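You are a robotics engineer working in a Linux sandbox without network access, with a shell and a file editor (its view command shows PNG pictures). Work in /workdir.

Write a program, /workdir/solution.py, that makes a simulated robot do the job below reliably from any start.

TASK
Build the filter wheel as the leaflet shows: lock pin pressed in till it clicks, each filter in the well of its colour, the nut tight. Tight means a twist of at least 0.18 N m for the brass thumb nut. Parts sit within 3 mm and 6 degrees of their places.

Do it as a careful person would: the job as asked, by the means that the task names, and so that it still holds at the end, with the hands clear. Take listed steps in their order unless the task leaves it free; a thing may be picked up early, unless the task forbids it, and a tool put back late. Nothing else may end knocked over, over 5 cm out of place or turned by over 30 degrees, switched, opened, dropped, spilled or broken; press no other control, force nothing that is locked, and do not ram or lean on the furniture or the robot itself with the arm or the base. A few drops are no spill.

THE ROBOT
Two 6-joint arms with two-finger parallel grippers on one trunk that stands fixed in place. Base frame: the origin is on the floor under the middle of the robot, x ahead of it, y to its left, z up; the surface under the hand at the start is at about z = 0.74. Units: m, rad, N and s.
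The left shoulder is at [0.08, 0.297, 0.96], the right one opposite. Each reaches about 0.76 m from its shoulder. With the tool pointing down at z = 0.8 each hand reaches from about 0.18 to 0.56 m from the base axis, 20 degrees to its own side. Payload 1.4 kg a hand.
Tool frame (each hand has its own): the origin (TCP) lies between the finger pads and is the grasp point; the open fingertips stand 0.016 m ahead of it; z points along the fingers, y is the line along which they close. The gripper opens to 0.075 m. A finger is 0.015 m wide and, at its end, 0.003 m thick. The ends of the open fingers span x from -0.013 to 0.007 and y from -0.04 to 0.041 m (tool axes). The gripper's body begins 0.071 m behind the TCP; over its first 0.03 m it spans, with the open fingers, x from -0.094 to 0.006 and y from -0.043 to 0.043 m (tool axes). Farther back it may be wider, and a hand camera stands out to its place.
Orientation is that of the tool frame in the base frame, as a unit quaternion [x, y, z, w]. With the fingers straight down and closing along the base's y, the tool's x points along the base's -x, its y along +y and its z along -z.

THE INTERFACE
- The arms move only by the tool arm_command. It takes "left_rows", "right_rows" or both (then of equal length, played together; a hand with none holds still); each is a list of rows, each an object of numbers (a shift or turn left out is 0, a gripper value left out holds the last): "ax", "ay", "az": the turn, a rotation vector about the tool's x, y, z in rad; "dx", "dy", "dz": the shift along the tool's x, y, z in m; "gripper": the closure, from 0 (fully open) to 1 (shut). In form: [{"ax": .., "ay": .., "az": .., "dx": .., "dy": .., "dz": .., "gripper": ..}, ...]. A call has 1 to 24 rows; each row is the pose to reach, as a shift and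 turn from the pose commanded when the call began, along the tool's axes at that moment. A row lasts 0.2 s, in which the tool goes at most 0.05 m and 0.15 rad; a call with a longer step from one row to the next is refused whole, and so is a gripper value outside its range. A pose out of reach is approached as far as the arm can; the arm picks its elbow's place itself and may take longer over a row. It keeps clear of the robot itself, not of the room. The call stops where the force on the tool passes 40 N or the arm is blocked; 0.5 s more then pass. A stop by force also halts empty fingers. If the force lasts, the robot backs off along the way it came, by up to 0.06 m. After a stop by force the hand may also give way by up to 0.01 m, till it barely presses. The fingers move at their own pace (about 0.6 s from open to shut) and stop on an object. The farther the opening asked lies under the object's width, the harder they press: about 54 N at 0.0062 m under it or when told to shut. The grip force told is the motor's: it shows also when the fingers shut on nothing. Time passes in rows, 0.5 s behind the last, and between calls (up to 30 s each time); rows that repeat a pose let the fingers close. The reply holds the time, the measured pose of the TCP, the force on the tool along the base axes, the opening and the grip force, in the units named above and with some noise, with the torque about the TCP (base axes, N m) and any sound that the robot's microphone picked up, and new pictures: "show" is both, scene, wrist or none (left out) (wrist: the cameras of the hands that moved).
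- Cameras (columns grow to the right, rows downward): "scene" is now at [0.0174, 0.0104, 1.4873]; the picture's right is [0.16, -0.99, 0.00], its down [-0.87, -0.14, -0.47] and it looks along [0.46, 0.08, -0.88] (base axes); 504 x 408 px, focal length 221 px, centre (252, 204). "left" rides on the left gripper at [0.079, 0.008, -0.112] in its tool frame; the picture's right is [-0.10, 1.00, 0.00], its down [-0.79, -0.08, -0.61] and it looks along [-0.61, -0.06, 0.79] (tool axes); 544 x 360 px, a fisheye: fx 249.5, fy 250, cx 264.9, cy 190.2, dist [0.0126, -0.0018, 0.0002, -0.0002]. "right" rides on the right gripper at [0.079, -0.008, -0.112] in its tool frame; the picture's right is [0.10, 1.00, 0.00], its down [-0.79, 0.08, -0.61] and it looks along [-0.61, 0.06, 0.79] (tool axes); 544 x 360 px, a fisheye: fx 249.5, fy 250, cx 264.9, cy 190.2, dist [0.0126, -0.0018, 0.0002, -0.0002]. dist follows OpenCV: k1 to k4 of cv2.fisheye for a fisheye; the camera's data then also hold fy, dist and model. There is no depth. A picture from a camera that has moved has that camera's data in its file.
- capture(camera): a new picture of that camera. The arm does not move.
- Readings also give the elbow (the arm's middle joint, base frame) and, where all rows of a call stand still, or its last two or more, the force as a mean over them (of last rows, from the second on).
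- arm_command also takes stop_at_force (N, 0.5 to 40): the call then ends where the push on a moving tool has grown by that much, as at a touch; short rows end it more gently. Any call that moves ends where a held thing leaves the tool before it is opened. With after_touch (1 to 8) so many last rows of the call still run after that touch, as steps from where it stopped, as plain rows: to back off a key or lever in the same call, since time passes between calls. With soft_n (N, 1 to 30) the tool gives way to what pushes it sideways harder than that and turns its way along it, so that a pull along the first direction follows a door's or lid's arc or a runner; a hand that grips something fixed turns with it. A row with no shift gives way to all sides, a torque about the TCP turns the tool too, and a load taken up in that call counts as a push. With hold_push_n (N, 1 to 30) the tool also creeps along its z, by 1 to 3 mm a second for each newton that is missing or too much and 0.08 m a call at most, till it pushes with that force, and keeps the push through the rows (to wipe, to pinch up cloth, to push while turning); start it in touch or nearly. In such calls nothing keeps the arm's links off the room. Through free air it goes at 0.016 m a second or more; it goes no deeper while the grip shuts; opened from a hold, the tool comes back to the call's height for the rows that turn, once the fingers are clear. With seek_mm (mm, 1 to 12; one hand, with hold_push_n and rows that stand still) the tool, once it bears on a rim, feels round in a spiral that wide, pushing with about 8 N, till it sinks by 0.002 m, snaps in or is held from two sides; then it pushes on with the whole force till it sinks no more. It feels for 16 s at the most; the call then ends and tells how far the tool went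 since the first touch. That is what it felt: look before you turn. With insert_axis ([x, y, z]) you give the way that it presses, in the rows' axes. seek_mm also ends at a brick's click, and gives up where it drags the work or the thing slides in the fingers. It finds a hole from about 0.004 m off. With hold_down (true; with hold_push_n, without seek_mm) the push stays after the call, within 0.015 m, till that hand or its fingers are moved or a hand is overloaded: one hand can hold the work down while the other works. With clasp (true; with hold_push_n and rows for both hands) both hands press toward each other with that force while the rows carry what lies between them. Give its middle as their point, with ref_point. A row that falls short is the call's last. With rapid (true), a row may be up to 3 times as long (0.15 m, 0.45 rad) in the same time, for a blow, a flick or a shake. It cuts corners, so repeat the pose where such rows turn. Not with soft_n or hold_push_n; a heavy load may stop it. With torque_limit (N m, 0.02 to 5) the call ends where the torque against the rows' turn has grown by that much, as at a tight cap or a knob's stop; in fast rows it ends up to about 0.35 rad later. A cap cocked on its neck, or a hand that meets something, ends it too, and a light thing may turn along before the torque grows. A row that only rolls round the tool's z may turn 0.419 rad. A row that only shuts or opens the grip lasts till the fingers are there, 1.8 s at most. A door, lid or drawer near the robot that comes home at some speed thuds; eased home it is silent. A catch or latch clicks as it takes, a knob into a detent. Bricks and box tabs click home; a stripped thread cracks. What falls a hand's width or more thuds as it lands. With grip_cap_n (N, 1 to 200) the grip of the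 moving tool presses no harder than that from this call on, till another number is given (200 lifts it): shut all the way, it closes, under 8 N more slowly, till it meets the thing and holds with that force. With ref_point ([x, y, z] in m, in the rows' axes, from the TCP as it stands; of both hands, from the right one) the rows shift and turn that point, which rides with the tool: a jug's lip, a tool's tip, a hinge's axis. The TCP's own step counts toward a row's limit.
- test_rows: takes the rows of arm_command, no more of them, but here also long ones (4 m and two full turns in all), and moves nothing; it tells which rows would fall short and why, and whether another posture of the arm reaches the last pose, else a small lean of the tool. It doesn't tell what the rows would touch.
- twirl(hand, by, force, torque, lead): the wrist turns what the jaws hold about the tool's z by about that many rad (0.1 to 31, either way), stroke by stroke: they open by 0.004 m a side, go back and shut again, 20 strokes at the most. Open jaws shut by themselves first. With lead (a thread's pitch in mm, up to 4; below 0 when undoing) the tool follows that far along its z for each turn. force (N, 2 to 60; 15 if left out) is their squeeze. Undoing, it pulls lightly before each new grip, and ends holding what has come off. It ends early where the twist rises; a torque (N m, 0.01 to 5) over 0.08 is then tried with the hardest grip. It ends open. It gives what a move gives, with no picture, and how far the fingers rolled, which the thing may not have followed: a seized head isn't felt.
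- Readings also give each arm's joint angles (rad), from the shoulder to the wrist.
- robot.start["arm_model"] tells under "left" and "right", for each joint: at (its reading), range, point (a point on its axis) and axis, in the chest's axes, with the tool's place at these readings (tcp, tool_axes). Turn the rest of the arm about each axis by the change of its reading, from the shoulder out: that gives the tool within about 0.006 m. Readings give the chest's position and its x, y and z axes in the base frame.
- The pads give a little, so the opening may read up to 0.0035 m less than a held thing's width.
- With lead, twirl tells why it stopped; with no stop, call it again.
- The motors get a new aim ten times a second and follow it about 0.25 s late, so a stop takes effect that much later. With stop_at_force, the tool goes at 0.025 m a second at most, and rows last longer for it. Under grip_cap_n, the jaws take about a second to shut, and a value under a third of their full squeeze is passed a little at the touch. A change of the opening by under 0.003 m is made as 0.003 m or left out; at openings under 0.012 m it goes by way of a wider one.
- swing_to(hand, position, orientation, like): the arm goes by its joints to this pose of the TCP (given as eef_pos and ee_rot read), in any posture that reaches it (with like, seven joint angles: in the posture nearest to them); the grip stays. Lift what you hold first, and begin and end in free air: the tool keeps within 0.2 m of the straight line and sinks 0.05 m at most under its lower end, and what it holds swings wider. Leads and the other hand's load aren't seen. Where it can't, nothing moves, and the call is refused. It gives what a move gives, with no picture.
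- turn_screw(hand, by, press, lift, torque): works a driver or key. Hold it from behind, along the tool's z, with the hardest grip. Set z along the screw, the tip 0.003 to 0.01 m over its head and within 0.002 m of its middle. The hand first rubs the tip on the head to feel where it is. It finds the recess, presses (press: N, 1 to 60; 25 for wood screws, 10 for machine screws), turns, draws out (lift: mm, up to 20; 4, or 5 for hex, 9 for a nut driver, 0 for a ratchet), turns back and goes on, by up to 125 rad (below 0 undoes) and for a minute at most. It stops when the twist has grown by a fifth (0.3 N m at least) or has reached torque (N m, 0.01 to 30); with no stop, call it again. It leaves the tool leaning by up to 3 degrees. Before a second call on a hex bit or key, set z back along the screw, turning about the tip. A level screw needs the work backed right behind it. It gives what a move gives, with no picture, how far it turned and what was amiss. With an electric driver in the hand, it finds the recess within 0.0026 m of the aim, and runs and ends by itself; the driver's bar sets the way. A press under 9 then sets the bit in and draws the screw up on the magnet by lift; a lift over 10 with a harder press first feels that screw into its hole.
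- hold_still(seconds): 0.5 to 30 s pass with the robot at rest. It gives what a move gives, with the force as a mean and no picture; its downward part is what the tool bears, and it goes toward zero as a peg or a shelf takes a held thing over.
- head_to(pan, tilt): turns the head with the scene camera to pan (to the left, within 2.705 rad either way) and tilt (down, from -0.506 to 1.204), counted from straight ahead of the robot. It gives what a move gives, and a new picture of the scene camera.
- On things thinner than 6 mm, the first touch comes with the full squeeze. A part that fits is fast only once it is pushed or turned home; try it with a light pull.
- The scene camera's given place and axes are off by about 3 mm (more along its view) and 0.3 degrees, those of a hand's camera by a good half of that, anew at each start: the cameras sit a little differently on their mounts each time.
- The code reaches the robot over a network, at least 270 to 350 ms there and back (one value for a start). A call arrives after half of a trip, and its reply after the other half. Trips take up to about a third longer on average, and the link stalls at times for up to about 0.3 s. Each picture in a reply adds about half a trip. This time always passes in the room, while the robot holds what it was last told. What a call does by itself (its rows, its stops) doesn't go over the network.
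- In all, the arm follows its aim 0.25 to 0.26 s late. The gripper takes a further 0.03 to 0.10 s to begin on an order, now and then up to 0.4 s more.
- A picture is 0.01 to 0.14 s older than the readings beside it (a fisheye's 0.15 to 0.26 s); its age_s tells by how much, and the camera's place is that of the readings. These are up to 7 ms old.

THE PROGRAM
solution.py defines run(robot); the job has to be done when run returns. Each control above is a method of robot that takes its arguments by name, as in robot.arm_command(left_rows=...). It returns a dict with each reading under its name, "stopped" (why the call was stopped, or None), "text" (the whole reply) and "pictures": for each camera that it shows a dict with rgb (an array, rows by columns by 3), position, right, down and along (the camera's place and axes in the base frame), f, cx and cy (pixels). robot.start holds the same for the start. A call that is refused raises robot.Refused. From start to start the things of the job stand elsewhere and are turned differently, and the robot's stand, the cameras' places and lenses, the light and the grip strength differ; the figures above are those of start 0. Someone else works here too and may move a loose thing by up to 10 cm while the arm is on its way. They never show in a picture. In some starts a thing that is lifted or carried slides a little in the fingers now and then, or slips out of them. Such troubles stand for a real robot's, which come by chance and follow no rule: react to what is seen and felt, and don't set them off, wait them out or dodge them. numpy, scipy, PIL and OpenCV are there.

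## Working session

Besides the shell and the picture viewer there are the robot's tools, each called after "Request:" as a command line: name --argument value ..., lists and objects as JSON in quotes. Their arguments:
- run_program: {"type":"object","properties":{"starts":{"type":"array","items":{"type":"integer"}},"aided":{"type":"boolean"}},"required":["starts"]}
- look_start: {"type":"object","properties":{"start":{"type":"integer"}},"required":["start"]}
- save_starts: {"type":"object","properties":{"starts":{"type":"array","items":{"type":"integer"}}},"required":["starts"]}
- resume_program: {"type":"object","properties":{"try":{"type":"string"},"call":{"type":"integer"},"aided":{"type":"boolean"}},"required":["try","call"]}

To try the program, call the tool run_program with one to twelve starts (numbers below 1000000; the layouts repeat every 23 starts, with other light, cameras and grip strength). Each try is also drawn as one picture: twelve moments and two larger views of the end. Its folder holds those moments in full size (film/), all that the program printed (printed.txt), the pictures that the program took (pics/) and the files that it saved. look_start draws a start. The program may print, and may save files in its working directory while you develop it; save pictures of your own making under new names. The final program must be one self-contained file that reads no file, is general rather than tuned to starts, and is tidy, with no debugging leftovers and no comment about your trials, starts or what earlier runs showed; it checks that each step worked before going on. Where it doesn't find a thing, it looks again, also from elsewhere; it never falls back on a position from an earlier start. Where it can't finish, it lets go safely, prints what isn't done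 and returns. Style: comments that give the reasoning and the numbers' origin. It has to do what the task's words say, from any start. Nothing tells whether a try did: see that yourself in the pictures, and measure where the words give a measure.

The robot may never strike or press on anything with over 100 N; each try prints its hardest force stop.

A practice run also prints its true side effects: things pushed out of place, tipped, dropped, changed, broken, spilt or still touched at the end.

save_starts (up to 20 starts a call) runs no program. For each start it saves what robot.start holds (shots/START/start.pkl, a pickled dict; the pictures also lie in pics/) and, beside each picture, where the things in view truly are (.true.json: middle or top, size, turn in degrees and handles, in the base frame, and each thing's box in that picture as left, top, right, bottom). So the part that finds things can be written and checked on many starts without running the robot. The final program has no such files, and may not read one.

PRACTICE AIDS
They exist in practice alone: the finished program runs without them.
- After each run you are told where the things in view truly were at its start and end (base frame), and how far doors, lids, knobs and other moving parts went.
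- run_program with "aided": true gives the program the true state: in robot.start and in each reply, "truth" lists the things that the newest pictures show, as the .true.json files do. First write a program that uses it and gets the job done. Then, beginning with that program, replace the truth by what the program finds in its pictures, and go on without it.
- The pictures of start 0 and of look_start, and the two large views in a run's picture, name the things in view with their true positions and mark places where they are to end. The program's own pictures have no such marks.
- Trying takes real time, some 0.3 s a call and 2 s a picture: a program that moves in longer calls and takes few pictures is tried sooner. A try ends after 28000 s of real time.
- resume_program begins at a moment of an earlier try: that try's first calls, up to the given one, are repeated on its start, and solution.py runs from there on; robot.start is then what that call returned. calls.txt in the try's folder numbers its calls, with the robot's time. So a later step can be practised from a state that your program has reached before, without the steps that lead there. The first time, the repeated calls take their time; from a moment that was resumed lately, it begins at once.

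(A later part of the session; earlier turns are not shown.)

```bash
cd /workdir && ls && wc -l src/*.py && cat build.sh && cat src/a_geom.py src/b_shapes.py
```

```text
L
build.sh
dev
pics
runs
shots
solution.py
src
start0
tmp
tools_view.py
  169 src/a_geom.py
  212 src/b_shapes.py
  591 src/c_vision.py
  181 src/d_arm.py
  197 src/e_plan.py
  410 src/f_job.py
 1760 total
#!/bin/bash
# concatenates the sources into dev/core.py
cd /workdir && cat src/[a-z]_*.py > dev/core.py
import itertools
from collections import namedtuple

import cv2
import numpy as np
from scipy.optimize import linear_sum_assignment
from scipy.spatial.transform import Rotation

MM = 1e-3
DEG = np.pi / 180
TABLE = 0.74
EX, EY, EZ = np.eye(3)
DOWN = np.diag([-1.0, 1.0, -1.0])       # fingers straight down, closing along the base's y


class Trouble(Exception):
    """A step did not work out."""


class Lost(Trouble):
    """A part is not where it was believed to be."""

    def __init__(self, part):
        super().__init__(f'the {part.name} is not where it was')
        self.part = part


# ---------------------------------------------------------------- geometry

def rot(vector):
    return cv2.Rodrigues(np.asarray(vector, float))[0]


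def rotvec(R):
    return Rotation.from_matrix(R).as_rotvec()


def unit(v):
    return v / (np.linalg.norm(v, axis=-1, keepdims=True) + 1e-12)


def skew(v):
    return np.array([[0, -v[2], v[1]], [v[2], 0, -v[0]], [-v[1], v[0], 0]])


def wrap(angle):
    return (angle + np.pi) % (2 * np.pi) - np.pi


def heading(v):
    return np.arctan2(v[1], v[0])


def pitch(v):
    return np.arctan2(v[0], v[2])


def polar(radius, angle, z=0.0):
    return np.array([radius * np.cos(angle), radius * np.sin(angle), z])


def attitude(yaw, lean):
    """Tool axes for fingers that lean from the vertical toward the direction yaw.

    With a positive lean the hand's camera is on the low side."""
    return rot(yaw * EZ) @ rot(-lean * EY) @ DOWN


class Lens:
    """Pinhole or OpenCV fisheye projection, in the camera's axes."""

    def __init__(self, picture):
        self.f = np.array([picture['f'], picture.get('fy', picture['f'])], float)
        self.centre = np.array([picture['cx'], picture['cy']], float)
        self.bend = None if picture.get('dist') is None else [*picture['dist'][::-1], 1.0]

    def project(self, points):
        if self.bend is None:
            return points[..., :2] / np.maximum(points[..., 2:], MM) * self.f + self.centre
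        off = np.linalg.norm(points[..., :2], axis=-1, keepdims=True) + 1e-12
        angle = np.arctan2(off, points[..., 2:])
        return points[..., :2] * angle * np.polyval(self.bend, angle ** 2) / off * self.f + self.centre

    def rays(self, pixels):
        flat = (pixels - self.centre) / self.f
        off = np.linalg.norm(flat, axis=-1, keepdims=True) + 1e-12
        if self.bend is None:
            angle = np.arctan(off)
        else:
            angle = off
            for _ in range(3):
                angle = off / np.polyval(self.bend, angle ** 2)
        return np.concatenate([flat / off * np.sin(angle), np.cos(angle)], -1)


class Chain:
    """Kinematics of one arm, from robot.start['arm_model']."""

    JOINTS = [0, 1, 3, 4, 5, 6]         # the third of the seven readings is no real joint
    BEND = 0.36     # with a straighter elbow its friction would read as the 40 N that stop a call
    # Measured on the arms: each joint's stiffness in N m/rad, and how far its aim must lead before
    # it breaks loose, in rad, signed so that a shake of all of them barely moves the tool.
    STIFF = np.array([40, 80, 80, 10, 10, 8])
    STICK = np.array([4, 12, -12, 8, 5, 5]) * 1e-3

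    def __init__(self, start, side):
        model = start['arm_model'][side]
        origin, axes = np.array(start['chest position']), np.array(start['chest axes']).T
        self.home = np.array(model['at'])[self.JOINTS]
        self.low, self.high = np.array(model['range'])[self.JOINTS].T
        self.points = np.array(model['point'])[self.JOINTS] @ axes.T + origin
        self.axes = unit(np.array(model['axis'])[self.JOINTS] @ axes.T)
        self.tcp = axes @ model['tcp'] + origin
        self.tool = Rotation.from_matrix(axes @ np.array(model['tool_axes']).T).as_matrix()
        self.shoulder = self.points[0]
        rest = self.home.copy()
        rest[0] -= heading(np.cross(self.axes[1], EZ)) / self.axes[0, 2]
        rest[4] -= np.arcsin(self.axes[5] @ self.axes[3]) / (np.cross(self.axes[4], self.axes[5]) @ self.axes[3])
        rest[5] = 0
        p, R, J, points = self.forward(rest)
        axes = J[3:].T
        wrist = points[5] + axes[5] * (axes[5] @ (points[4] - points[5]))
        self.rest = rest, R, axes, points, wrist, R.T @ (wrist - p)

    def forward(self, q):
        """Tool place, tool axes, 6 x 6 Jacobian, and a point on each joint's axis."""
        R, shift = np.eye(3), np.zeros(3)
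        axes, points = np.empty((6, 3)), np.empty((6, 3))
        for i in range(6):
            axes[i], points[i] = R @ self.axes[i], R @ self.points[i] + shift
            R = R @ rot(self.axes[i] * (q[i] - self.home[i]))
            shift = points[i] - R @ self.points[i]
        p = R @ self.tcp + shift
        return p, R @ self.tool, np.hstack([np.cross(axes, p - points), axes]).T, points

    def inverse(self, p, R, bend=BEND):
        """Joint angles, elbow up, for a tool pose, and their margin: how far they are from a stop
        in rad, or from the end of the reach in dm; negative if the pose is out of reach.

        The arm is a base turn, three pitch joints in one plane, and a yaw and a roll joint whose
        axes meet. All is reckoned from a rest pose that has that plane along the base's x."""
        rest, tool, axes, points, wrist, in_tool = self.rest
        target = p + R @ in_tool - self.shoulder
        back = rot(-heading(target) * EZ)
        turn = back @ R @ tool.T
        roll_axis = turn @ axes[5]
        swivel = np.arcsin(np.clip(roll_axis[1] / np.cross(axes[4], axes[5])[1], -1, 1))
        dip = wrap(pitch(roll_axis) - pitch(axes[5]))
        roll = cv2.Rodrigues(rot(-swivel * axes[4]) @ rot(-dip * EY) @ turn)[0].ravel() @ axes[5]
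        span = back @ target + self.shoulder - rot(dip * EY) @ (wrist - points[3]) - points[1]
        upper, fore = points[2] - points[1], points[3] - points[2]
        a, b, c = (np.hypot(v[0], v[2]) for v in (upper, fore, span))
        spare = np.sqrt(a * a + b * b + 2 * a * b * np.cos(bend)) - c
        c += min(spare, 0)
        lift, drop = np.arccos(np.clip([(a * a + c * c - b * b) / (2 * a * c),
                                        (b * b + c * c - a * a) / (2 * b * c)], -1, 1))
        first, second = pitch(span) - lift - pitch(upper), pitch(span) + drop - pitch(fore)
        q = rest + [heading(target) * axes[0, 2], first, second - first, dip - second, swivel, roll]
        return q, min(10 * spare, np.min(q - self.low), np.min(self.high - q))

    def loads(self, q):
        """Each joint's torque from 1 kg at the elbow, at the wrist and in the hand, in N m."""
        p, R, J, points = self.forward(q)
        torque = np.zeros(6)
        for place, carriers in ((points[2], 2), (points[3], 3), (p + R @ [-0.04, 0, -0.13], 6)):
            moments = np.cross(place - points[:carriers], -9.81 * EZ)
            torque[:carriers] += np.sum(J[3:, :carriers].T * moments, axis=1)
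        return torque


# ---------------------------------------------------------------- shapes
#
# Sizes are in mm, each part with its origin in the middle of its underside. They are the
# parts' own, as measured with the hand cameras. Colours are linear RGB over the table's.

BLACK, GREY, STEEL = (0.05, 0.05, 0.05), (0.38, 0.4, 0.46), (1.3, 1.33, 1.4)
WHITE, BRASS, SLATE = (1.9, 1.95, 2.05), (0.6, 0.36, 0.04), (0.115, 0.125, 0.155)
GLOW, DARK = (1.7, 1.5, 0.7), (0.08, 0.08, 0.08)
TINTS = {'purple': (0.4, 0.13, 0.85), 'blue': (0.085, 0.31, 1.25), 'green': (0.07, 0.65, 0.19),
         'yellow': (1.6, 1.18, 0.06), 'orange': (1.6, 0.48, 0.07), 'red': (1.18, 0.08, 0.075)}
# The wells lie on a 52 mm circle, at these angles from the turret's tab.
WELLS = {name: polar(52 * MM, angle * DEG) for name, angle in
         dict(purple=210, blue=150, green=90, yellow=30, orange=330, red=270).items()}
WINDOW = np.array([0, -52, 38]) * MM
SOCKET = np.array([88, 0, 38]) * MM


class Tube:
    """An upright cylinder, perhaps with holes (x, y, radius) right through it."""

    def __init__(self, colour, radius, low, high, at=(0, 0), bore=0, holes=(), bevel=0.0,
                 edges='top foot wall bore'):
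        self.colour, self.edges = np.array(colour), edges.split()
        self.radius, self.low, self.high, self.bevel = np.array([radius, low, high, bevel]) * MM
        self.at, self.bore = np.array([*at[:2], 0]) * MM, bore * MM
        self.holes = [np.array(hole) * MM for hole in ([(*at[:2], bore)] if bore else holes)]
        self.middle = self.at + EZ * (self.low + self.high) / 2
        self.span = np.hypot(self.radius, (self.high - self.low) / 2)

    @staticmethod
    def chord(origin, rays, x, y, radius):
        """Where rays enter and leave an endless upright cylinder (NaN for a miss)."""
        offset, flat = origin[:2] - (x, y), rays[:, :2]
        a, b = np.sum(flat * flat, axis=1) + 1e-12, flat @ offset
        square = b * b - a * (offset @ offset - radius ** 2)
        root = np.sqrt(np.where(square > 0, square, np.nan))
        return (-b - root) / a, (-b + root) / a

    def hit(self, origin, rays):
        """Distance along each ray (inf for a miss) and the surface's normal there."""
        faces = (np.array([[self.low], [self.high]]) - origin[2]) / (rays[:, 2] + 1e-12)
        enter, leave = self.chord(origin, rays, *self.at[:2], self.radius)
        near, far = np.maximum(enter, faces.min(0)), np.minimum(leave, faces.max(0))
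        outward = (origin + near[:, None] * rays - self.at) * [1, 1, 0] / self.radius
        normals = np.where((near > enter)[:, None], -np.sign(rays[:, 2:]) * EZ, outward)
        for hole in self.holes:
            enter, leave = self.chord(origin, rays, *hole)
            inside = (enter < near) & (near < leave)
            near = np.where(inside, leave, near)
            normals[inside] = -0.8 * EZ     # little light gets into a hole
        return np.where((near < far) & (near > 0), near, np.inf), normals

    def curves(self, step):
        """Edges as (points, tangents, outward directions, radius of rounding)."""
        rims = (('top', self.radius - self.bevel, self.high - self.bevel, 1, 1, self.bevel),
                ('foot', self.radius - self.bevel, self.low + self.bevel, 1, -1, self.bevel),
                ('bore', self.bore, self.high, -1, 1, 0))
        for name, radius, z, out, up, rounding in rims:
            if name in self.edges and radius > 0:
                count = int(np.clip(2 * np.pi * radius / step, 8, 80))
                angles = (np.arange(count) + 0.5) * 2 * np.pi / count
                radial = np.c_[np.cos(angles), np.sin(angles), 0 * angles]
                yield (self.at + radius * radial + z * EZ, np.cross(EZ, radial),
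                       unit(out * radial + up * EZ), rounding, name)
        if 'wall' in self.edges:
            for sense in (1, -1):
                yield line(self.at + (self.low + self.bevel) * EZ,
                           self.at + (self.high - self.bevel) * EZ, step, None, self.radius,
                           'wall', sense)

    def gap(self, points):
        """Distance of points from the solid, holes not counted; negative inside."""
        out = np.linalg.norm((points - self.at)[:, :2], axis=1) - self.radius
        up = np.maximum(self.low - points[:, 2], points[:, 2] - self.high)
        return np.hypot(np.maximum(out, 0), np.maximum(up, 0)) + np.minimum(np.maximum(out, up), 0)


def line(a, b, step, outward, rounding, name, sense=1):
    count = int(np.clip(np.linalg.norm(b - a) / step, 1, 30))
    points = a + np.outer((np.arange(count) + 0.5) / count, b - a)
    tangents = np.tile(sense * unit(b - a), (count, 1))
    return points, tangents, None if outward is None else np.tile(outward, (count, 1)), rounding, name


class Block:
    """A convex solid: all points with normal . point <= offset for each (normal, offset)."""

    def __init__(self, colour, planes, middle, span, lines=()):
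        planes = np.array(planes, float)
        planes /= np.linalg.norm(planes[:, :3], axis=1, keepdims=True)
        self.colour, self.normals, self.offsets = np.array(colour), planes[:, :3], planes[:, 3] * MM
        self.middle, self.span, self.lines = np.array(middle) * MM, span * MM, lines

    def hit(self, origin, rays):
        slope = rays @ self.normals.T + 1e-12
        reach = (self.offsets - self.normals @ origin) / slope
        entries = np.where(slope < 0, reach, -np.inf)
        near, far = entries.max(1), np.where(slope > 0, reach, np.inf).min(1)
        return np.where((near < far) & (near > 0), near, np.inf), self.normals[entries.argmax(1)]

    def curves(self, step):
        for k, (a, b, outward, rounding) in enumerate(self.lines):
            yield line(np.array(a) * MM, np.array(b) * MM, step, unit(np.array(outward, float)),
                       rounding * MM, k)

    def gap(self, points):
        beyond = points @ self.normals.T - self.offsets
        return beyond.max(1)


def box(colour, low, high, rounding=None):
    """An upright box; with a radius of rounding its twelve edges can be fitted to a picture."""
    low, high = np.array(low, float), np.array(high, float)
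    middle, half, lines = (low + high) / 2, (high - low) / 2, []
    if rounding is not None:
        for axis, signs in itertools.product(range(3), itertools.product((-1, 1), repeat=2)):
            outward, along = np.insert(signs, axis, 0), np.eye(3)[axis] * (half[axis] - 2 * rounding)
            centre = middle + outward * (half - rounding)
            lines.append((centre - along, centre + along, outward, rounding))
    planes = np.vstack([np.c_[np.eye(3), high], -np.c_[np.eye(3), low]])
    return Block(colour, planes, middle, np.linalg.norm(half), lines)


def cell(tint):
    return [Tube(BLACK, 15.95, 0, 14.8, bevel=0.3),
            Tube(tint, 15.96, 5, 10.8, edges='top'),
            Tube(tint, 13.05, 14.8, 15.1, edges='top')]


def leaflet():
    """An A3 sheet that leans back by 30 degrees, with its pictures as dark patches."""
    up, back = np.array([0.5, 0, 0.866]), np.array([0.866, 0, -0.5])

    def patch(shade, left, right, low, high, proud=0.3, deep=0):
        planes = [(*up, high), (*-up, -low), (*EY, -left), (*-EY, right), (*-back, proud), (*back, deep)]
        middle = up * (low + high) / 2 - EY * (left + right) / 2
        return Block((shade,) * 3, planes, middle, np.hypot(right - left, high - low) / 2 + deep)

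    return [patch(1.4, -212, 212, 0, 303, proud=0, deep=6),
            patch(0.2, -145, -60, 22, 72), patch(0.25, 62, 142, 9, 74),
            patch(0.5, -190, -120, 105, 148), patch(0.55, -102, 199, 92, 130),
            patch(0.15, -194, -117, 193, 237), patch(0.5, -93, 172, 190, 232),
            patch(0.6, -206, 0, 272, 292)]


SHAPES = {
    'floor': [box((np.nan,) * 3, (-1500, -1500, -2), (0, 1500, -1))],   # masks what lies off the table
    'leaflet': leaflet(),
    'lamp': [box(SLATE, (-100, -88, 1.4), (104, 88, 38), rounding=4),
             Tube(STEEL, 22.1, 38, 41, at=WINDOW / MM, bore=18.5, edges='top'),
             Tube(GLOW, 18.5, 38, 38.2, at=WINDOW / MM, edges=''),
             Tube(WHITE, 8.85, 38, 51, at=SOCKET / MM, bore=3.1, edges='top wall bore'),
             Tube(SLATE, 5, 38, 86, edges=''),
             Tube(GREY, 3, 86, 104, edges='')],
    'turret': [Tube(GREY, 78, 0.4, 4.2, holes=[(*well[:2] / MM, 14) for well in WELLS.values()],
                    edges='top foot'),
               Tube(GREY, 10.5, 0.4, 4.1, at=SOCKET / MM, bore=3.5, edges='top foot'),
               Tube(GREY, 15, 4.2, 34, bore=5.5, edges='top wall bore'),
               *[Tube(TINTS[name], 20.4, 4.2, 9, at=well / MM, bore=16.5, edges='top foot bore')
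                 for name, well in WELLS.items()]],
    'collar': [Tube(BRASS, 12, 0, 14, bore=5.5, bevel=0.3, edges='top foot wall')],
    'diffuser': [Tube(WHITE, 17.7, 0, 11.9, edges='top')],
    'pin': [Tube(TINTS['red'], 7, 14, 34, bevel=0.8), Tube(GREY, 2.5, 0, 14, edges='wall')],
    'holder': [Tube(SLATE, 24, 0, 2.5, edges='top foot'), Tube(SLATE, 20, 2.5, 20, bore=4, edges='top wall')],
    **{name: cell(tint) for name, tint in TINTS.items()},
    'keeper': [Tube(BLACK, 39.1, 0, 2, bore=15.5, edges='top foot'), Tube(BLACK, 19.5, 2, 14, bore=15.5)],
    'washer': [Tube(WHITE, 17.85, 0, 10, bore=3.4, edges='top bore')],
    'nut': [Tube(BRASS, 14.1, 4, 15, bore=3.1, bevel=0.3, edges='top wall bore'),
            Tube(BRASS, 8.5, 0, 4, bore=3.1, edges='')],
}

# The diameter that the jaws take, and from where to where along the axis; how far above the part's
# underside the fingers must end, to clear the rims around its seat (mm); its weight (N).
Grip = namedtuple('Grip', 'width low high clear weight')
GRIPS = {name: Grip(*np.array(sizes) * MM, weight) for name, (*sizes, weight) in dict(
    collar=(24, 0, 14, 2, 0.4), diffuser=(35.4, 0, 12, 4, 0.15), turret=(30, 4, 34, 12, 0.9),
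    pin=(14, 14, 34, 17, 0.05), keeper=(39, 2, 14, 3.5, 0.2), washer=(35.7, 0, 10, 1, 0.6),
    nut=(28, 4, 15, 3, 0.6), **dict.fromkeys(TINTS, (32, 0, 15, 6, 0.1))).items()}


def waist(name):
    return (GRIPS[name].low + GRIPS[name].high) / 2 * EZ


def axis_of(yaw, tilt):
    return rot(yaw * EZ) @ rot(-tilt * EY) @ EZ


def underside(name, tilt):
    """How far a tilted part reaches below the middle of its gripped length."""
    return max(solid.radius * abs(np.sin(tilt)) + (waist(name)[2] - z) * np.cos(tilt)
               for solid in SHAPES[name] for z in (solid.low, solid.high))


def hand_shape(opening):
    """The two wedge fingers and the gripper's body, in the tool's axes."""
    solids, half = [], opening / 2 / MM
    for s in (-1, 1):
        common = [(1, 0, 0, 6.6), (0, -s, 0, -half), (0, 0, 1, 16.8), (0, 0, -1, 75),
                  (-1, 0, 0.895, 19.3), (0, s, 0, half + 24)]
        corners = [(-34, 1.1, -16.5), (-6.9, -0.5, 13.8), (6, 0, 16.85), (6.6, 2.7, 17.1),
                   (6.65, 7.67, -11.2), (6.8, 20.4, -42)]
        corners = [(x, s * (half + y), z) for x, y, z in corners]
        outline = [(a, b, out, 0) for a, b, out in
                   zip(corners, corners[1:], [(0, -s, 0), (0, -s, 0), EZ, (0, s, 0), (0, s, 0)])]
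        middle = (-30, s * (half + 10), -35)
        solids += [Block(DARK, common + [(0, s, 0.176, half + 5.7)], middle, 70, outline),
                   Block(DARK, common + [(0, s, 0.412, half + 3.1)], middle, 70)]
    # The body is marked as of unknown colour, which masks it in the pictures.
    return solids + [box((np.nan,) * 3, (-94, -max(half + 30, 55), -200), (9, max(half + 30, 55), -57))]
```

```bash
cd /workdir && cat src/c_vision.py | head -420
```

```text
# ---------------------------------------------------------------- what is where
#
# One Kalman filter holds the errors of all poses: parts, cameras, and the arms' joints. The
# pictures then place the parts relative to the real fingers, whatever the motors read.

class Belief:
    def __init__(self):
        self.x, self.P = np.zeros(0), np.zeros((0, 0))

    def add(self, spread):
        slot = np.arange(len(spread)) + len(self.x)
        self.x, self.P = np.pad(self.x, (0, len(slot))), np.pad(self.P, (0, len(slot)))
        self.loosen(slot, spread)
        return slot

    def loosen(self, slot, spread):
        self.P[slot, slot] += np.square(spread)

    def fade(self, slot, keep, spread):
        """Keep only a share of what is known about these errors."""
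        self.x[slot] *= keep
        self.P[slot] *= np.reshape(keep, (-1, 1))
        self.P[:, slot] *= keep
        self.loosen(slot, np.sqrt(1 - np.square(keep)) * spread)

    def solve(self, prior, H, miss, weight):
        """One Gauss-Newton step on the measurements and the prior; gives the new covariance."""
        weighted = H.T * weight
        P = np.linalg.solve(np.eye(len(prior)) + self.P @ weighted @ H, self.P)
        self.x = prior + P @ (weighted @ (miss + H @ (self.x - prior)))
        return (P + P.T) / 2


def spreads(side, up, tilt, turn):
    """Standard deviations of a pose, from mm and degrees."""
    return np.array([side * MM, side * MM, up * MM, tilt * DEG, tilt * DEG, turn * DEG])


class Frame:
    """A pose relative to a parent frame (None: the base), with six errors in the belief."""

    def __init__(self, belief, parent, p, R, spread):
        self.belief, self.slot = belief, belief.add(np.zeros(6))
        self.put(parent, p, R, spread)

    def put(self, parent, p, R, spread):
        self.parent, self.p, self.R = parent, np.array(p, float), R
        self.belief.fade(self.slot, np.zeros(6), spread)

    def local(self):
        error = self.belief.x[self.slot]
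        return self.p + error[:3], rot(error[3:]) @ self.R

    def pose(self):
        p, R = self.local()
        if self.parent is None:
            return p, R
        origin, axes = self.parent.pose()
        return origin + axes @ p, axes @ R

    def point(self, offset):
        p, R = self.pose()
        return p + R @ offset

    def jacobian(self, at):
        """How each error shifts (rows 0-2) and turns (3-5) a point that rides on this frame."""
        if self.parent is None:
            J, axes = np.zeros((6, len(self.belief.x))), np.eye(3)
        else:
            J, axes = self.parent.jacobian(at), self.parent.pose()[1]
        J[:3, self.slot[:3]] = J[3:, self.slot[3:]] = axes
        J[:3, self.slot[3:]] = -skew(at - self.pose()[0]) @ axes
        return J

    def attach(self, parent, spread):
        """From now on ride on another frame, from the present pose and with what is known of it."""
        (p, R), (origin, axes) = self.pose(), parent.pose()
        change = np.eye(len(self.belief.x))
        change[self.slot] = np.kron(np.eye(2), axes.T) @ (self.jacobian(p) - parent.jacobian(p))
        self.belief.P = change @ self.belief.P @ change.T
        self.belief.x[self.slot] = 0
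        self.parent, self.p, self.R = parent, axes.T @ (p - origin), axes.T @ R
        self.belief.loosen(self.slot, spread)


class Body(Frame):
    """A part: a frame with a shape."""

    def __init__(self, belief, name):
        super().__init__(belief, None, np.zeros(3), np.eye(3), np.zeros(6))
        self.name, self.solids, self.known = name, SHAPES[name], False
        self.middle = self.solids[0].middle
        self.span = max(np.linalg.norm(s.middle - self.middle) + s.span for s in self.solids)
        self.loose = np.zeros(6)        # how it can get out of place where it is now


class Hand:
    """The true pose of a tool. The arm's mount is off a little, and each joint is off from its
    reading by a constant, by a sag that goes with its load, and by a rest that changes as the
    arm moves (play, mostly)."""

    OFFSET = np.array([12, 18, 18, 45, 30, 50]) * 1e-3      # the 2 to 6 degrees sit in the wrist
    SAG = np.array([0, 0.4, 1.8, 8, 1, 0]) * 1e-3           # rad per N m of Chain.loads
    REST = np.array([2.5, 1.5, 2.5, 2.5, 1.5, 1.5]) * 1e-3
    name = 'hand'

    def __init__(self, belief, start, side):
        self.belief, self.side, self.chain = belief, side, Chain(start, side)
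        self.slot = belief.add(np.r_[self.OFFSET, 0.5 * self.SAG + 5e-4, self.REST])
        self.mount = Frame(belief, None, self.chain.shoulder, np.eye(3),
                           np.array([10 * MM, 4 * MM, 4 * MM, 0.005, 0.015, 0]))
        # At the start the tool's pose is known from the arm's model, to more digits than it reads.
        self.q, self.push, picture = self.chain.home, np.zeros(6), start['pictures'][side]
        self.lens_at = self.chain.tool.T @ (picture['position'] - self.chain.tcp)
        self.lens_axes = self.chain.tool.T @ camera_axes(picture)
        self.camera = Frame(belief, self, self.lens_at, self.lens_axes, spreads(1.6, 1.8, 0.15, 0.15))
        self.middle, self.span = np.array([-0.02, 0, -0.03]), 0.2
        self.read(start)

    def read(self, reply, aim=None):
        # Angles and quaternion come rounded to about 0.1 degrees; a picture's axes are finer.
        picture = (reply.get('pictures') or {}).get(self.side)
        angles = np.array(reply[self.side + '_joint angles'])[Chain.JOINTS]
        R = camera_axes(picture) @ self.lens_axes.T if picture else self.chain.forward(angles)[1]
        q = self.chain.inverse(np.array(reply[self.side + '_eef_pos']), R, bend=0)[0]
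        keep = np.full(6, np.exp(-np.linalg.norm(q - self.q) / 1.0))
        keep[0] *= np.exp(-abs(q[0] - self.q[0]) / 0.01)    # the base joint has play both ways
        # What a joint lags behind its aim, beyond its friction, is a push, and that bends the arm too.
        lag = np.zeros(6) if aim is None else aim - q
        push = Chain.STIFF * (lag - np.clip(lag, -abs(Chain.STICK), abs(Chain.STICK)))
        self.belief.fade(self.slot[12:], keep * np.exp(-np.linalg.norm(push - self.push) / 5), self.REST)
        self.q, self.push, self.torque = q, push, self.chain.loads(q) - push
        self.opening = reply[self.side + '_opening']
        self.solids = hand_shape(self.opening)

    def error(self, torque):
        offset, sag, rest = self.belief.x[self.slot].reshape(3, 6)
        return offset + (self.SAG + sag) * torque + rest

    def pose_at(self, q, torque=None):
        p, R = self.chain.forward(q + self.error(self.chain.loads(q) if torque is None else torque))[:2]
        origin, axes = self.mount.pose()
        return origin + axes @ (p - self.chain.shoulder), axes @ R

    def pose(self):
        return self.pose_at(self.q, self.torque)

    def joints_for(self, p, R):
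        """The joint readings at which the tool truly has this pose, and their margin."""
        origin, axes = self.mount.pose()
        q, margin = self.chain.inverse(self.chain.shoulder + (p - origin) @ axes, axes.T @ R)
        q = q - self.error(self.chain.loads(q))
        return q, min(margin, np.min(q - self.chain.low), np.min(self.chain.high - q))

    def jacobian(self, at):
        joints = self.chain.forward(self.q + self.error(self.torque))[2]
        joints[:3] -= skew(at - self.pose()[0]) @ joints[3:]
        J = self.mount.jacobian(at)
        J[:, self.slot] = np.hstack([joints, joints * self.torque, joints])
        return J


def camera_axes(picture):
    axes = np.array([picture['right'], picture['down'], picture['along']], float).T
    return Rotation.from_matrix(axes).as_matrix()


def cast(scene, eye, rays):
    """Trace rays into a list of (body, place, axes): distance, colour, and index of the body."""
    depth, colour = np.full(len(rays), np.inf), np.ones((len(rays), 3))
    owner = np.full(len(rays), -1)
    for k, (body, p, R) in enumerate(scene):
        origin, local = (eye - p) @ R, rays @ R
        if not passing(origin, local, body).size:
            continue
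        for solid in body.solids:
            some = passing(origin, local, solid)
            if some.size:
                reach, normals = solid.hit(origin, local[some])
                first = reach < depth[some]
                some = some[first]
                depth[some], owner[some] = reach[first], k
                colour[some] = np.outer(np.interp(normals[first] @ R[2], (-1, 0, 1), (0.1, 0.35, 1)), solid.colour)
    return depth, colour, owner


def passing(origin, rays, thing):
    """Which rays pass through a thing's bounding sphere."""
    offset = thing.middle - origin
    square = offset @ offset - thing.span ** 2
    return np.flatnonzero(rays @ offset > (np.sqrt(square) if square > 0 else -np.inf))


def sample(image, pixels, how=cv2.INTER_LINEAR):
    return cv2.remap(image, pixels.astype(np.float32), None, how, borderMode=cv2.BORDER_REPLICATE)


def features(colour):
    """Log brightness and two log colour ratios: a shadow or a colour cast only shifts them."""
    mix = np.array([[1, 1, 1], [2.5, -2.5, 0], [1.25, 1.25, -2.5]]).T / 3
    floor = 0.05 + 0.08 * colour.max(-1, keepdims=True)
    return (np.log(colour + floor) @ mix).astype(np.float32)


class View:
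    """A picture, and the frame of the camera that took it."""

    def __init__(self, picture, camera):
        self.camera, self.lens = camera, Lens(picture)
        # Blur mixes light, not its code, so edges are measured in linear light.
        light = (np.asarray(picture['rgb'], np.float32) / 255) ** 2.2
        self.size = np.array(light.shape[1::-1])
        # The table is the largest bright surface; its colour serves as white.
        flat = light[::4, ::4].reshape(-1, 3)
        ranked = flat[np.argsort(flat.sum(1))]
        white = np.median(ranked[int(0.7 * len(flat)):int(0.95 * len(flat))], axis=0)
        self.light = light / white
        self.features = features(self.light)

    def project(self, points):
        p, R = self.camera.pose()
        return self.lens.project((points - p) @ R)

    def rays(self, pixels):
        return self.lens.rays(pixels) @ self.camera.pose()[1].T

    def inside(self, pixels):
        ok = np.all((pixels > 3) & (pixels < self.size - 4), axis=-1)
        if self.lens.bend is not None:      # the fisheye's corners are black
            ok &= np.linalg.norm(pixels - self.lens.centre, axis=-1) < 258
        return ok

    def slopes(self, points):
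        """Pixels per metre at these points: one 2 x 3 matrix each."""
        moved = self.project(points[:, None] + np.vstack([np.zeros(3), 1e-5 * np.eye(3)]))
        return (moved[:, 1:] - moved[:, :1]).transpose(0, 2, 1) / 1e-5

    def sensitivity(self, body, points, slopes):
        """How the belief's errors move points of a body along directions of the picture."""
        origin = body.pose()[0]
        relative = body.jacobian(origin) - self.camera.jacobian(origin)
        return np.hstack([slopes, np.cross(points - origin, slopes)]) @ relative

    def template(self, scene, k):
        """Render the scene's k-th body, and what rides on it, with a rim of its surroundings.

        Gives the pixel grid, features, weights, and the share of the body that can be seen."""
        body, p, R = scene[k]
        eye = self.camera.pose()[0]
        ring = np.vstack([curve[0] for curve in Tube(DARK, body.span / MM, 0, 0).curves(body.span / 2)
                          if curve[4] == 'top'])
        middle = p + R @ body.middle
        toward = unit(middle - eye)
        across = unit(np.cross(toward, self.camera.pose()[1][:, 0]))
        outline = self.project(middle + ring[:, :1] * across * 1.15 + ring[:, 1:2] * np.cross(toward, across) * 1.15)
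        low, high = np.maximum(outline.min(0) - 3, -30), np.minimum(outline.max(0) + 3, self.size + 30)
        if np.any(high - low < 6) or toward @ self.camera.pose()[1][:, 2] < 0:
            return None
        step = max(1, int(np.ceil(max(high - low) / 64)))
        grid = np.stack(np.meshgrid(*[np.arange(int(a), b, step) for a, b in zip(low, high)]), -1)
        rays = self.rays(grid.reshape(-1, 2))
        _, colour, owner = cast(scene, eye, rays)
        colour, owner = colour.reshape(*grid.shape[:2], 3), owner.reshape(grid.shape[:2])
        usable = self.inside(grid) & ~np.isnan(colour[..., 0])
        riders = [i for i, thing in enumerate(scene) if i == k or getattr(thing[0], 'parent', None) is body]
        own = np.isin(owner, riders) & usable
        whole = np.sum(cast(scene[k:k + 1], eye, rays)[2] == 0)
        if own.sum() < 12:
            return None
        rim = 2 * int(np.clip(0.15 * np.sqrt(own.sum()), 2, 4)) + 1
        weight = cv2.dilate(own.astype(np.uint8), np.ones((rim, rim))) * usable
        hand = np.isin(owner, [i for i, thing in enumerate(scene) if thing[0].name == 'hand'])
        weight *= 1 - cv2.dilate(hand.astype(np.uint8), np.ones((3, 3)))
        looks = features(cv2.GaussianBlur(np.nan_to_num(colour), (0, 0), 0.7))
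        return grid, looks, weight.astype(np.float32), own.sum() / whole

    def match(self, grid, looks, weight, reach):
        """Agreement (-1 to 1) of a template with the picture, for each shift up to reach px."""
        step = grid[0, 1, 0] - grid[0, 0, 0]
        count = int(np.ceil(reach / step))
        spans = [grid[0, 0, i] + step * np.arange(-count, grid.shape[1 - i] + count) for i in (0, 1)]
        patch = sample(self.features, np.stack(np.meshgrid(*spans), -1))
        weight = weight / (weight.sum() + 1e-6)
        looks = looks - np.tensordot(weight, looks, 2)

        def mean(image, kernel=weight):
            return cv2.matchTemplate(image, kernel, cv2.TM_CCORR)

        variance = mean(np.sum(patch ** 2, axis=2)) - sum(mean(plane) ** 2 for plane in cv2.split(patch))
        own = np.sum(weight * np.sum(looks ** 2, axis=2))
        agreement = 2 * mean(patch, looks * weight[..., None]) / (variance + own + 1e-3)
        shifts = step * np.arange(-count, count + 1)
        return agreement, np.stack(np.meshgrid(shifts, shifts), -1)

    def edges(self, scene, k):
        """Points on the visible edges of the scene's k-th body, in its own axes, with their
        tangents and the step in colour to be expected across them."""
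        body, p, R = scene[k]
        eye = self.camera.pose()[0]
        origin = (eye - p) @ R
        pixel = max(np.linalg.norm(body.middle - origin), 0.12) / self.lens.f[0]
        found = []
        for j, solid in enumerate(body.solids):
            for points, tangents, outward, rounding, name in solid.curves(4 * pixel):
                sight = unit(points - origin)
                side = unit(np.cross(sight, tangents))
                if outward is None:     # a wall's outline: where the line of sight grazes it
                    back = rounding / np.linalg.norm(np.cross(points - origin, tangents), axis=1)[:, None]
                    side = side * np.sqrt(np.maximum(1 - back ** 2, 0)) - back * np.cross(tangents, side)
                else:                   # a rounded edge: its outline if it has one, else its middle
                    facing = np.sum(side * outward, axis=1, keepdims=True)
                    side = np.where(np.abs(facing) > 0.7, side * np.sign(facing), outward)
                slack = np.full((len(points), 1), 0 if outward is None else rounding)
                found.append(np.hstack([points + rounding * side, tangents, slack]))
                self.tags += [(body.name, j, name)] * len(points)
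        points, tangents, slack = np.split(np.vstack(found), [3, 6], axis=1)
        world = p + points @ R.T
        pixels, normals, _ = self.across(world, tangents @ R.T)
        aside = normals * (1.2 + 0.5 * slack / pixel)
        depth, colour, _ = cast(scene, eye, self.rays(np.vstack([pixels, pixels - aside, pixels + aside])))
        _, before, after = np.split(colour, 3)
        contrast = np.linalg.norm(np.sqrt(after) - np.sqrt(before), axis=1)
        keep = depth[:len(points)] > np.linalg.norm(world - eye, axis=1) - 1.5 * MM - 1.5 * slack[:, 0]
        keep &= self.inside(pixels) & (contrast > 0.2)
        self.tags = [t for t, ok in zip(self.tags, keep) if ok]
        return points[keep], tangents[keep], unit(after - before)[keep]

    def across(self, points, tangents):
        """Pixels of edge points, the edge's normals there, and pixels per metre along those."""
        slopes = self.slopes(points)
        normals = unit(np.einsum('nij,nj->ni', slopes, tangents))[:, ::-1] * [-1, 1]
        return self.project(points), normals, np.einsum('ni,nij->nj', normals, slopes)

    def measure(self, body, points, tangents, steps, reach):
        """Find the edges within reach px: sensitivities, misses in px, and trust (0 to 1)."""
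        p, R = body.pose()
        world = p + points @ R.T
        pixels, normals, slopes = self.across(world, tangents @ R.T)
        offsets = np.arange(-reach - 1, reach + 1.01, 0.25)
        track = pixels[:, None] + offsets[:, None] * normals[:, None]
        along = (normals[:, ::-1] * [-1, 1])[:, None]
        profile = sum(sample(self.light, track + k * along, cv2.INTER_CUBIC) for k in (-1, 0, 1)) / 3
        rise = np.einsum('nsc,nc->ns', profile[:, 4:] - profile[:, :-4], steps)
        before, peak, after = rise[:, :-2], rise[:, 1:-1], rise[:, 2:]
        offsets = offsets[3:-3]
        score = np.where((peak >= before) & (peak > after), peak, 0) * np.exp(-(offsets / reach) ** 2)
        best = np.arange(len(points)), score.argmax(1)
        a, b, c = before[best], peak[best], after[best]
        miss = offsets[best[1]] + 0.125 * np.clip((a - c) / (a - 2 * b + c - 1e-9), -1, 1)
        # Grain grows about as the root of the brightness.
        strength = np.maximum(b, 0) * (score[best] > 0) / np.sqrt(np.abs(profile).mean((1, 2)) + 0.02)
        return self.sensitivity(body, world, slopes), miss, np.clip(strength / 0.25 - 0.2, 0, 1)


Find = namedtuple('Find', 'score place yaw tilt')


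class World:
    """The parts, the hands and the cameras, as far as the pictures have shown them."""

    def __init__(self, start):
        self.belief = Belief()
        self.table = Frame(self.belief, None, TABLE * EZ, np.eye(3), spreads(0, 2, 0, 0))
        self.head = Frame(self.belief, None, np.zeros(3), np.eye(3), np.zeros(6))
        self.hands = {side: Hand(self.belief, start, side) for side in ('left', 'right')}
        self.parts = {name: Body(self.belief, name) for name in SHAPES}
        self.offers = {}

    def head_view(self, picture):
        self.head.put(None, picture['position'], camera_axes(picture), spreads(3, 4, 0.3, 0.3))
        return View(picture, self.head)

    def scene(self, view=None):
        things = [part for part in self.parts.values() if part.known]
        if view is not None and view.camera.parent is not None:
            things.append(view.camera.parent)
        return [(thing, *thing.pose()) for thing in things]

    @staticmethod
    def resting(name, place, yaw, tilt):
        """A part's pose over the table, when it rests on a level surface at this place."""
        R = rot(yaw * EZ) @ rot(-tilt * EY)
        return (place + underside(name, tilt) * EZ - R @ waist(name) if tilt else place), R

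    def lay(self, part, place, yaw, tilt=0.0):
        """Take it that a part rests there. On top of other things it may well be askew."""
        part.loose = spreads(10, 0.1, 0.1, 10) if place[2] == 0 else spreads(6, 5, 12, 12)
        part.put(self.table, *self.resting(part.name, place, yaw, tilt), part.loose)
        part.known = True

    def grasp(self, part, hand):
        """Shut jaws have centred the part and squared its axis; it may yet pivot or slide in them."""
        part.attach(hand, np.array([0.4 * MM, 2 * MM, 0.4 * MM, 2 * DEG, 1 * DEG, 2 * DEG]))
        part.loose = np.array([3 * MM, 0.3 * MM, 3 * MM, 1 * DEG, 8 * DEG, 1 * DEG])
        p, R = part.local()
        lever, H = R @ waist(part.name), np.zeros((2, len(self.belief.x)))
        H[:, part.slot] = np.r_[EY, np.cross(lever, EY)], np.r_[0 * EY, np.cross(R[:, 2], EY)]
        miss = -np.array([p[1] + lever[1], R[1, 2]])
        self.belief.P = self.belief.solve(self.belief.x.copy(), H, miss, np.array([0.2 * MM, 0.5 * DEG]) ** -2)

    def candidates(self, view, part, low, high, tilt=0.0, level=0.0):
        """Search a rectangle for a part resting at a level over the table: a list of Finds."""
        eye, top = view.camera.pose()[0], self.table.pose()[0]
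        p, R = self.resting(part.name, level * EZ, 0, tilt)
        height = top[2] + (level if part.name == 'leaflet' else (p + R @ part.middle)[2])
        turns = part.name in ('lamp', 'turret') or np.sin(tilt) > 0.5
        yaws = (np.arange(-18, 19, 3) if part.name == 'leaflet' else np.arange(0, 360, 10 if turns else 360)) * DEG
        around = [thing for thing in self.scene(view) if thing[0] is not part and thing[0] not in self.riders(part)]

        def template(place, yaw, others=()):
            p, R = self.resting(part.name, np.r_[place[:2], level], yaw, tilt)
            riders = [(body, p + top + R @ body.local()[0], R @ body.local()[1]) for body in self.riders(part)]
            return view.template([(part, p + top, R), *riders, *(around if level else others)], 0)

        def peaks(place, drawn, reach, count):
            agreement, shifts = view.match(*drawn[:3], reach)
            tops = (agreement == cv2.dilate(agreement, np.ones((5, 5)))) & (agreement > 0.25)
            order = np.argsort(-agreement[tops])[:count]
            rays = view.rays(view.project(np.array([*place[:2], height])) + shifts[tops][order])
```

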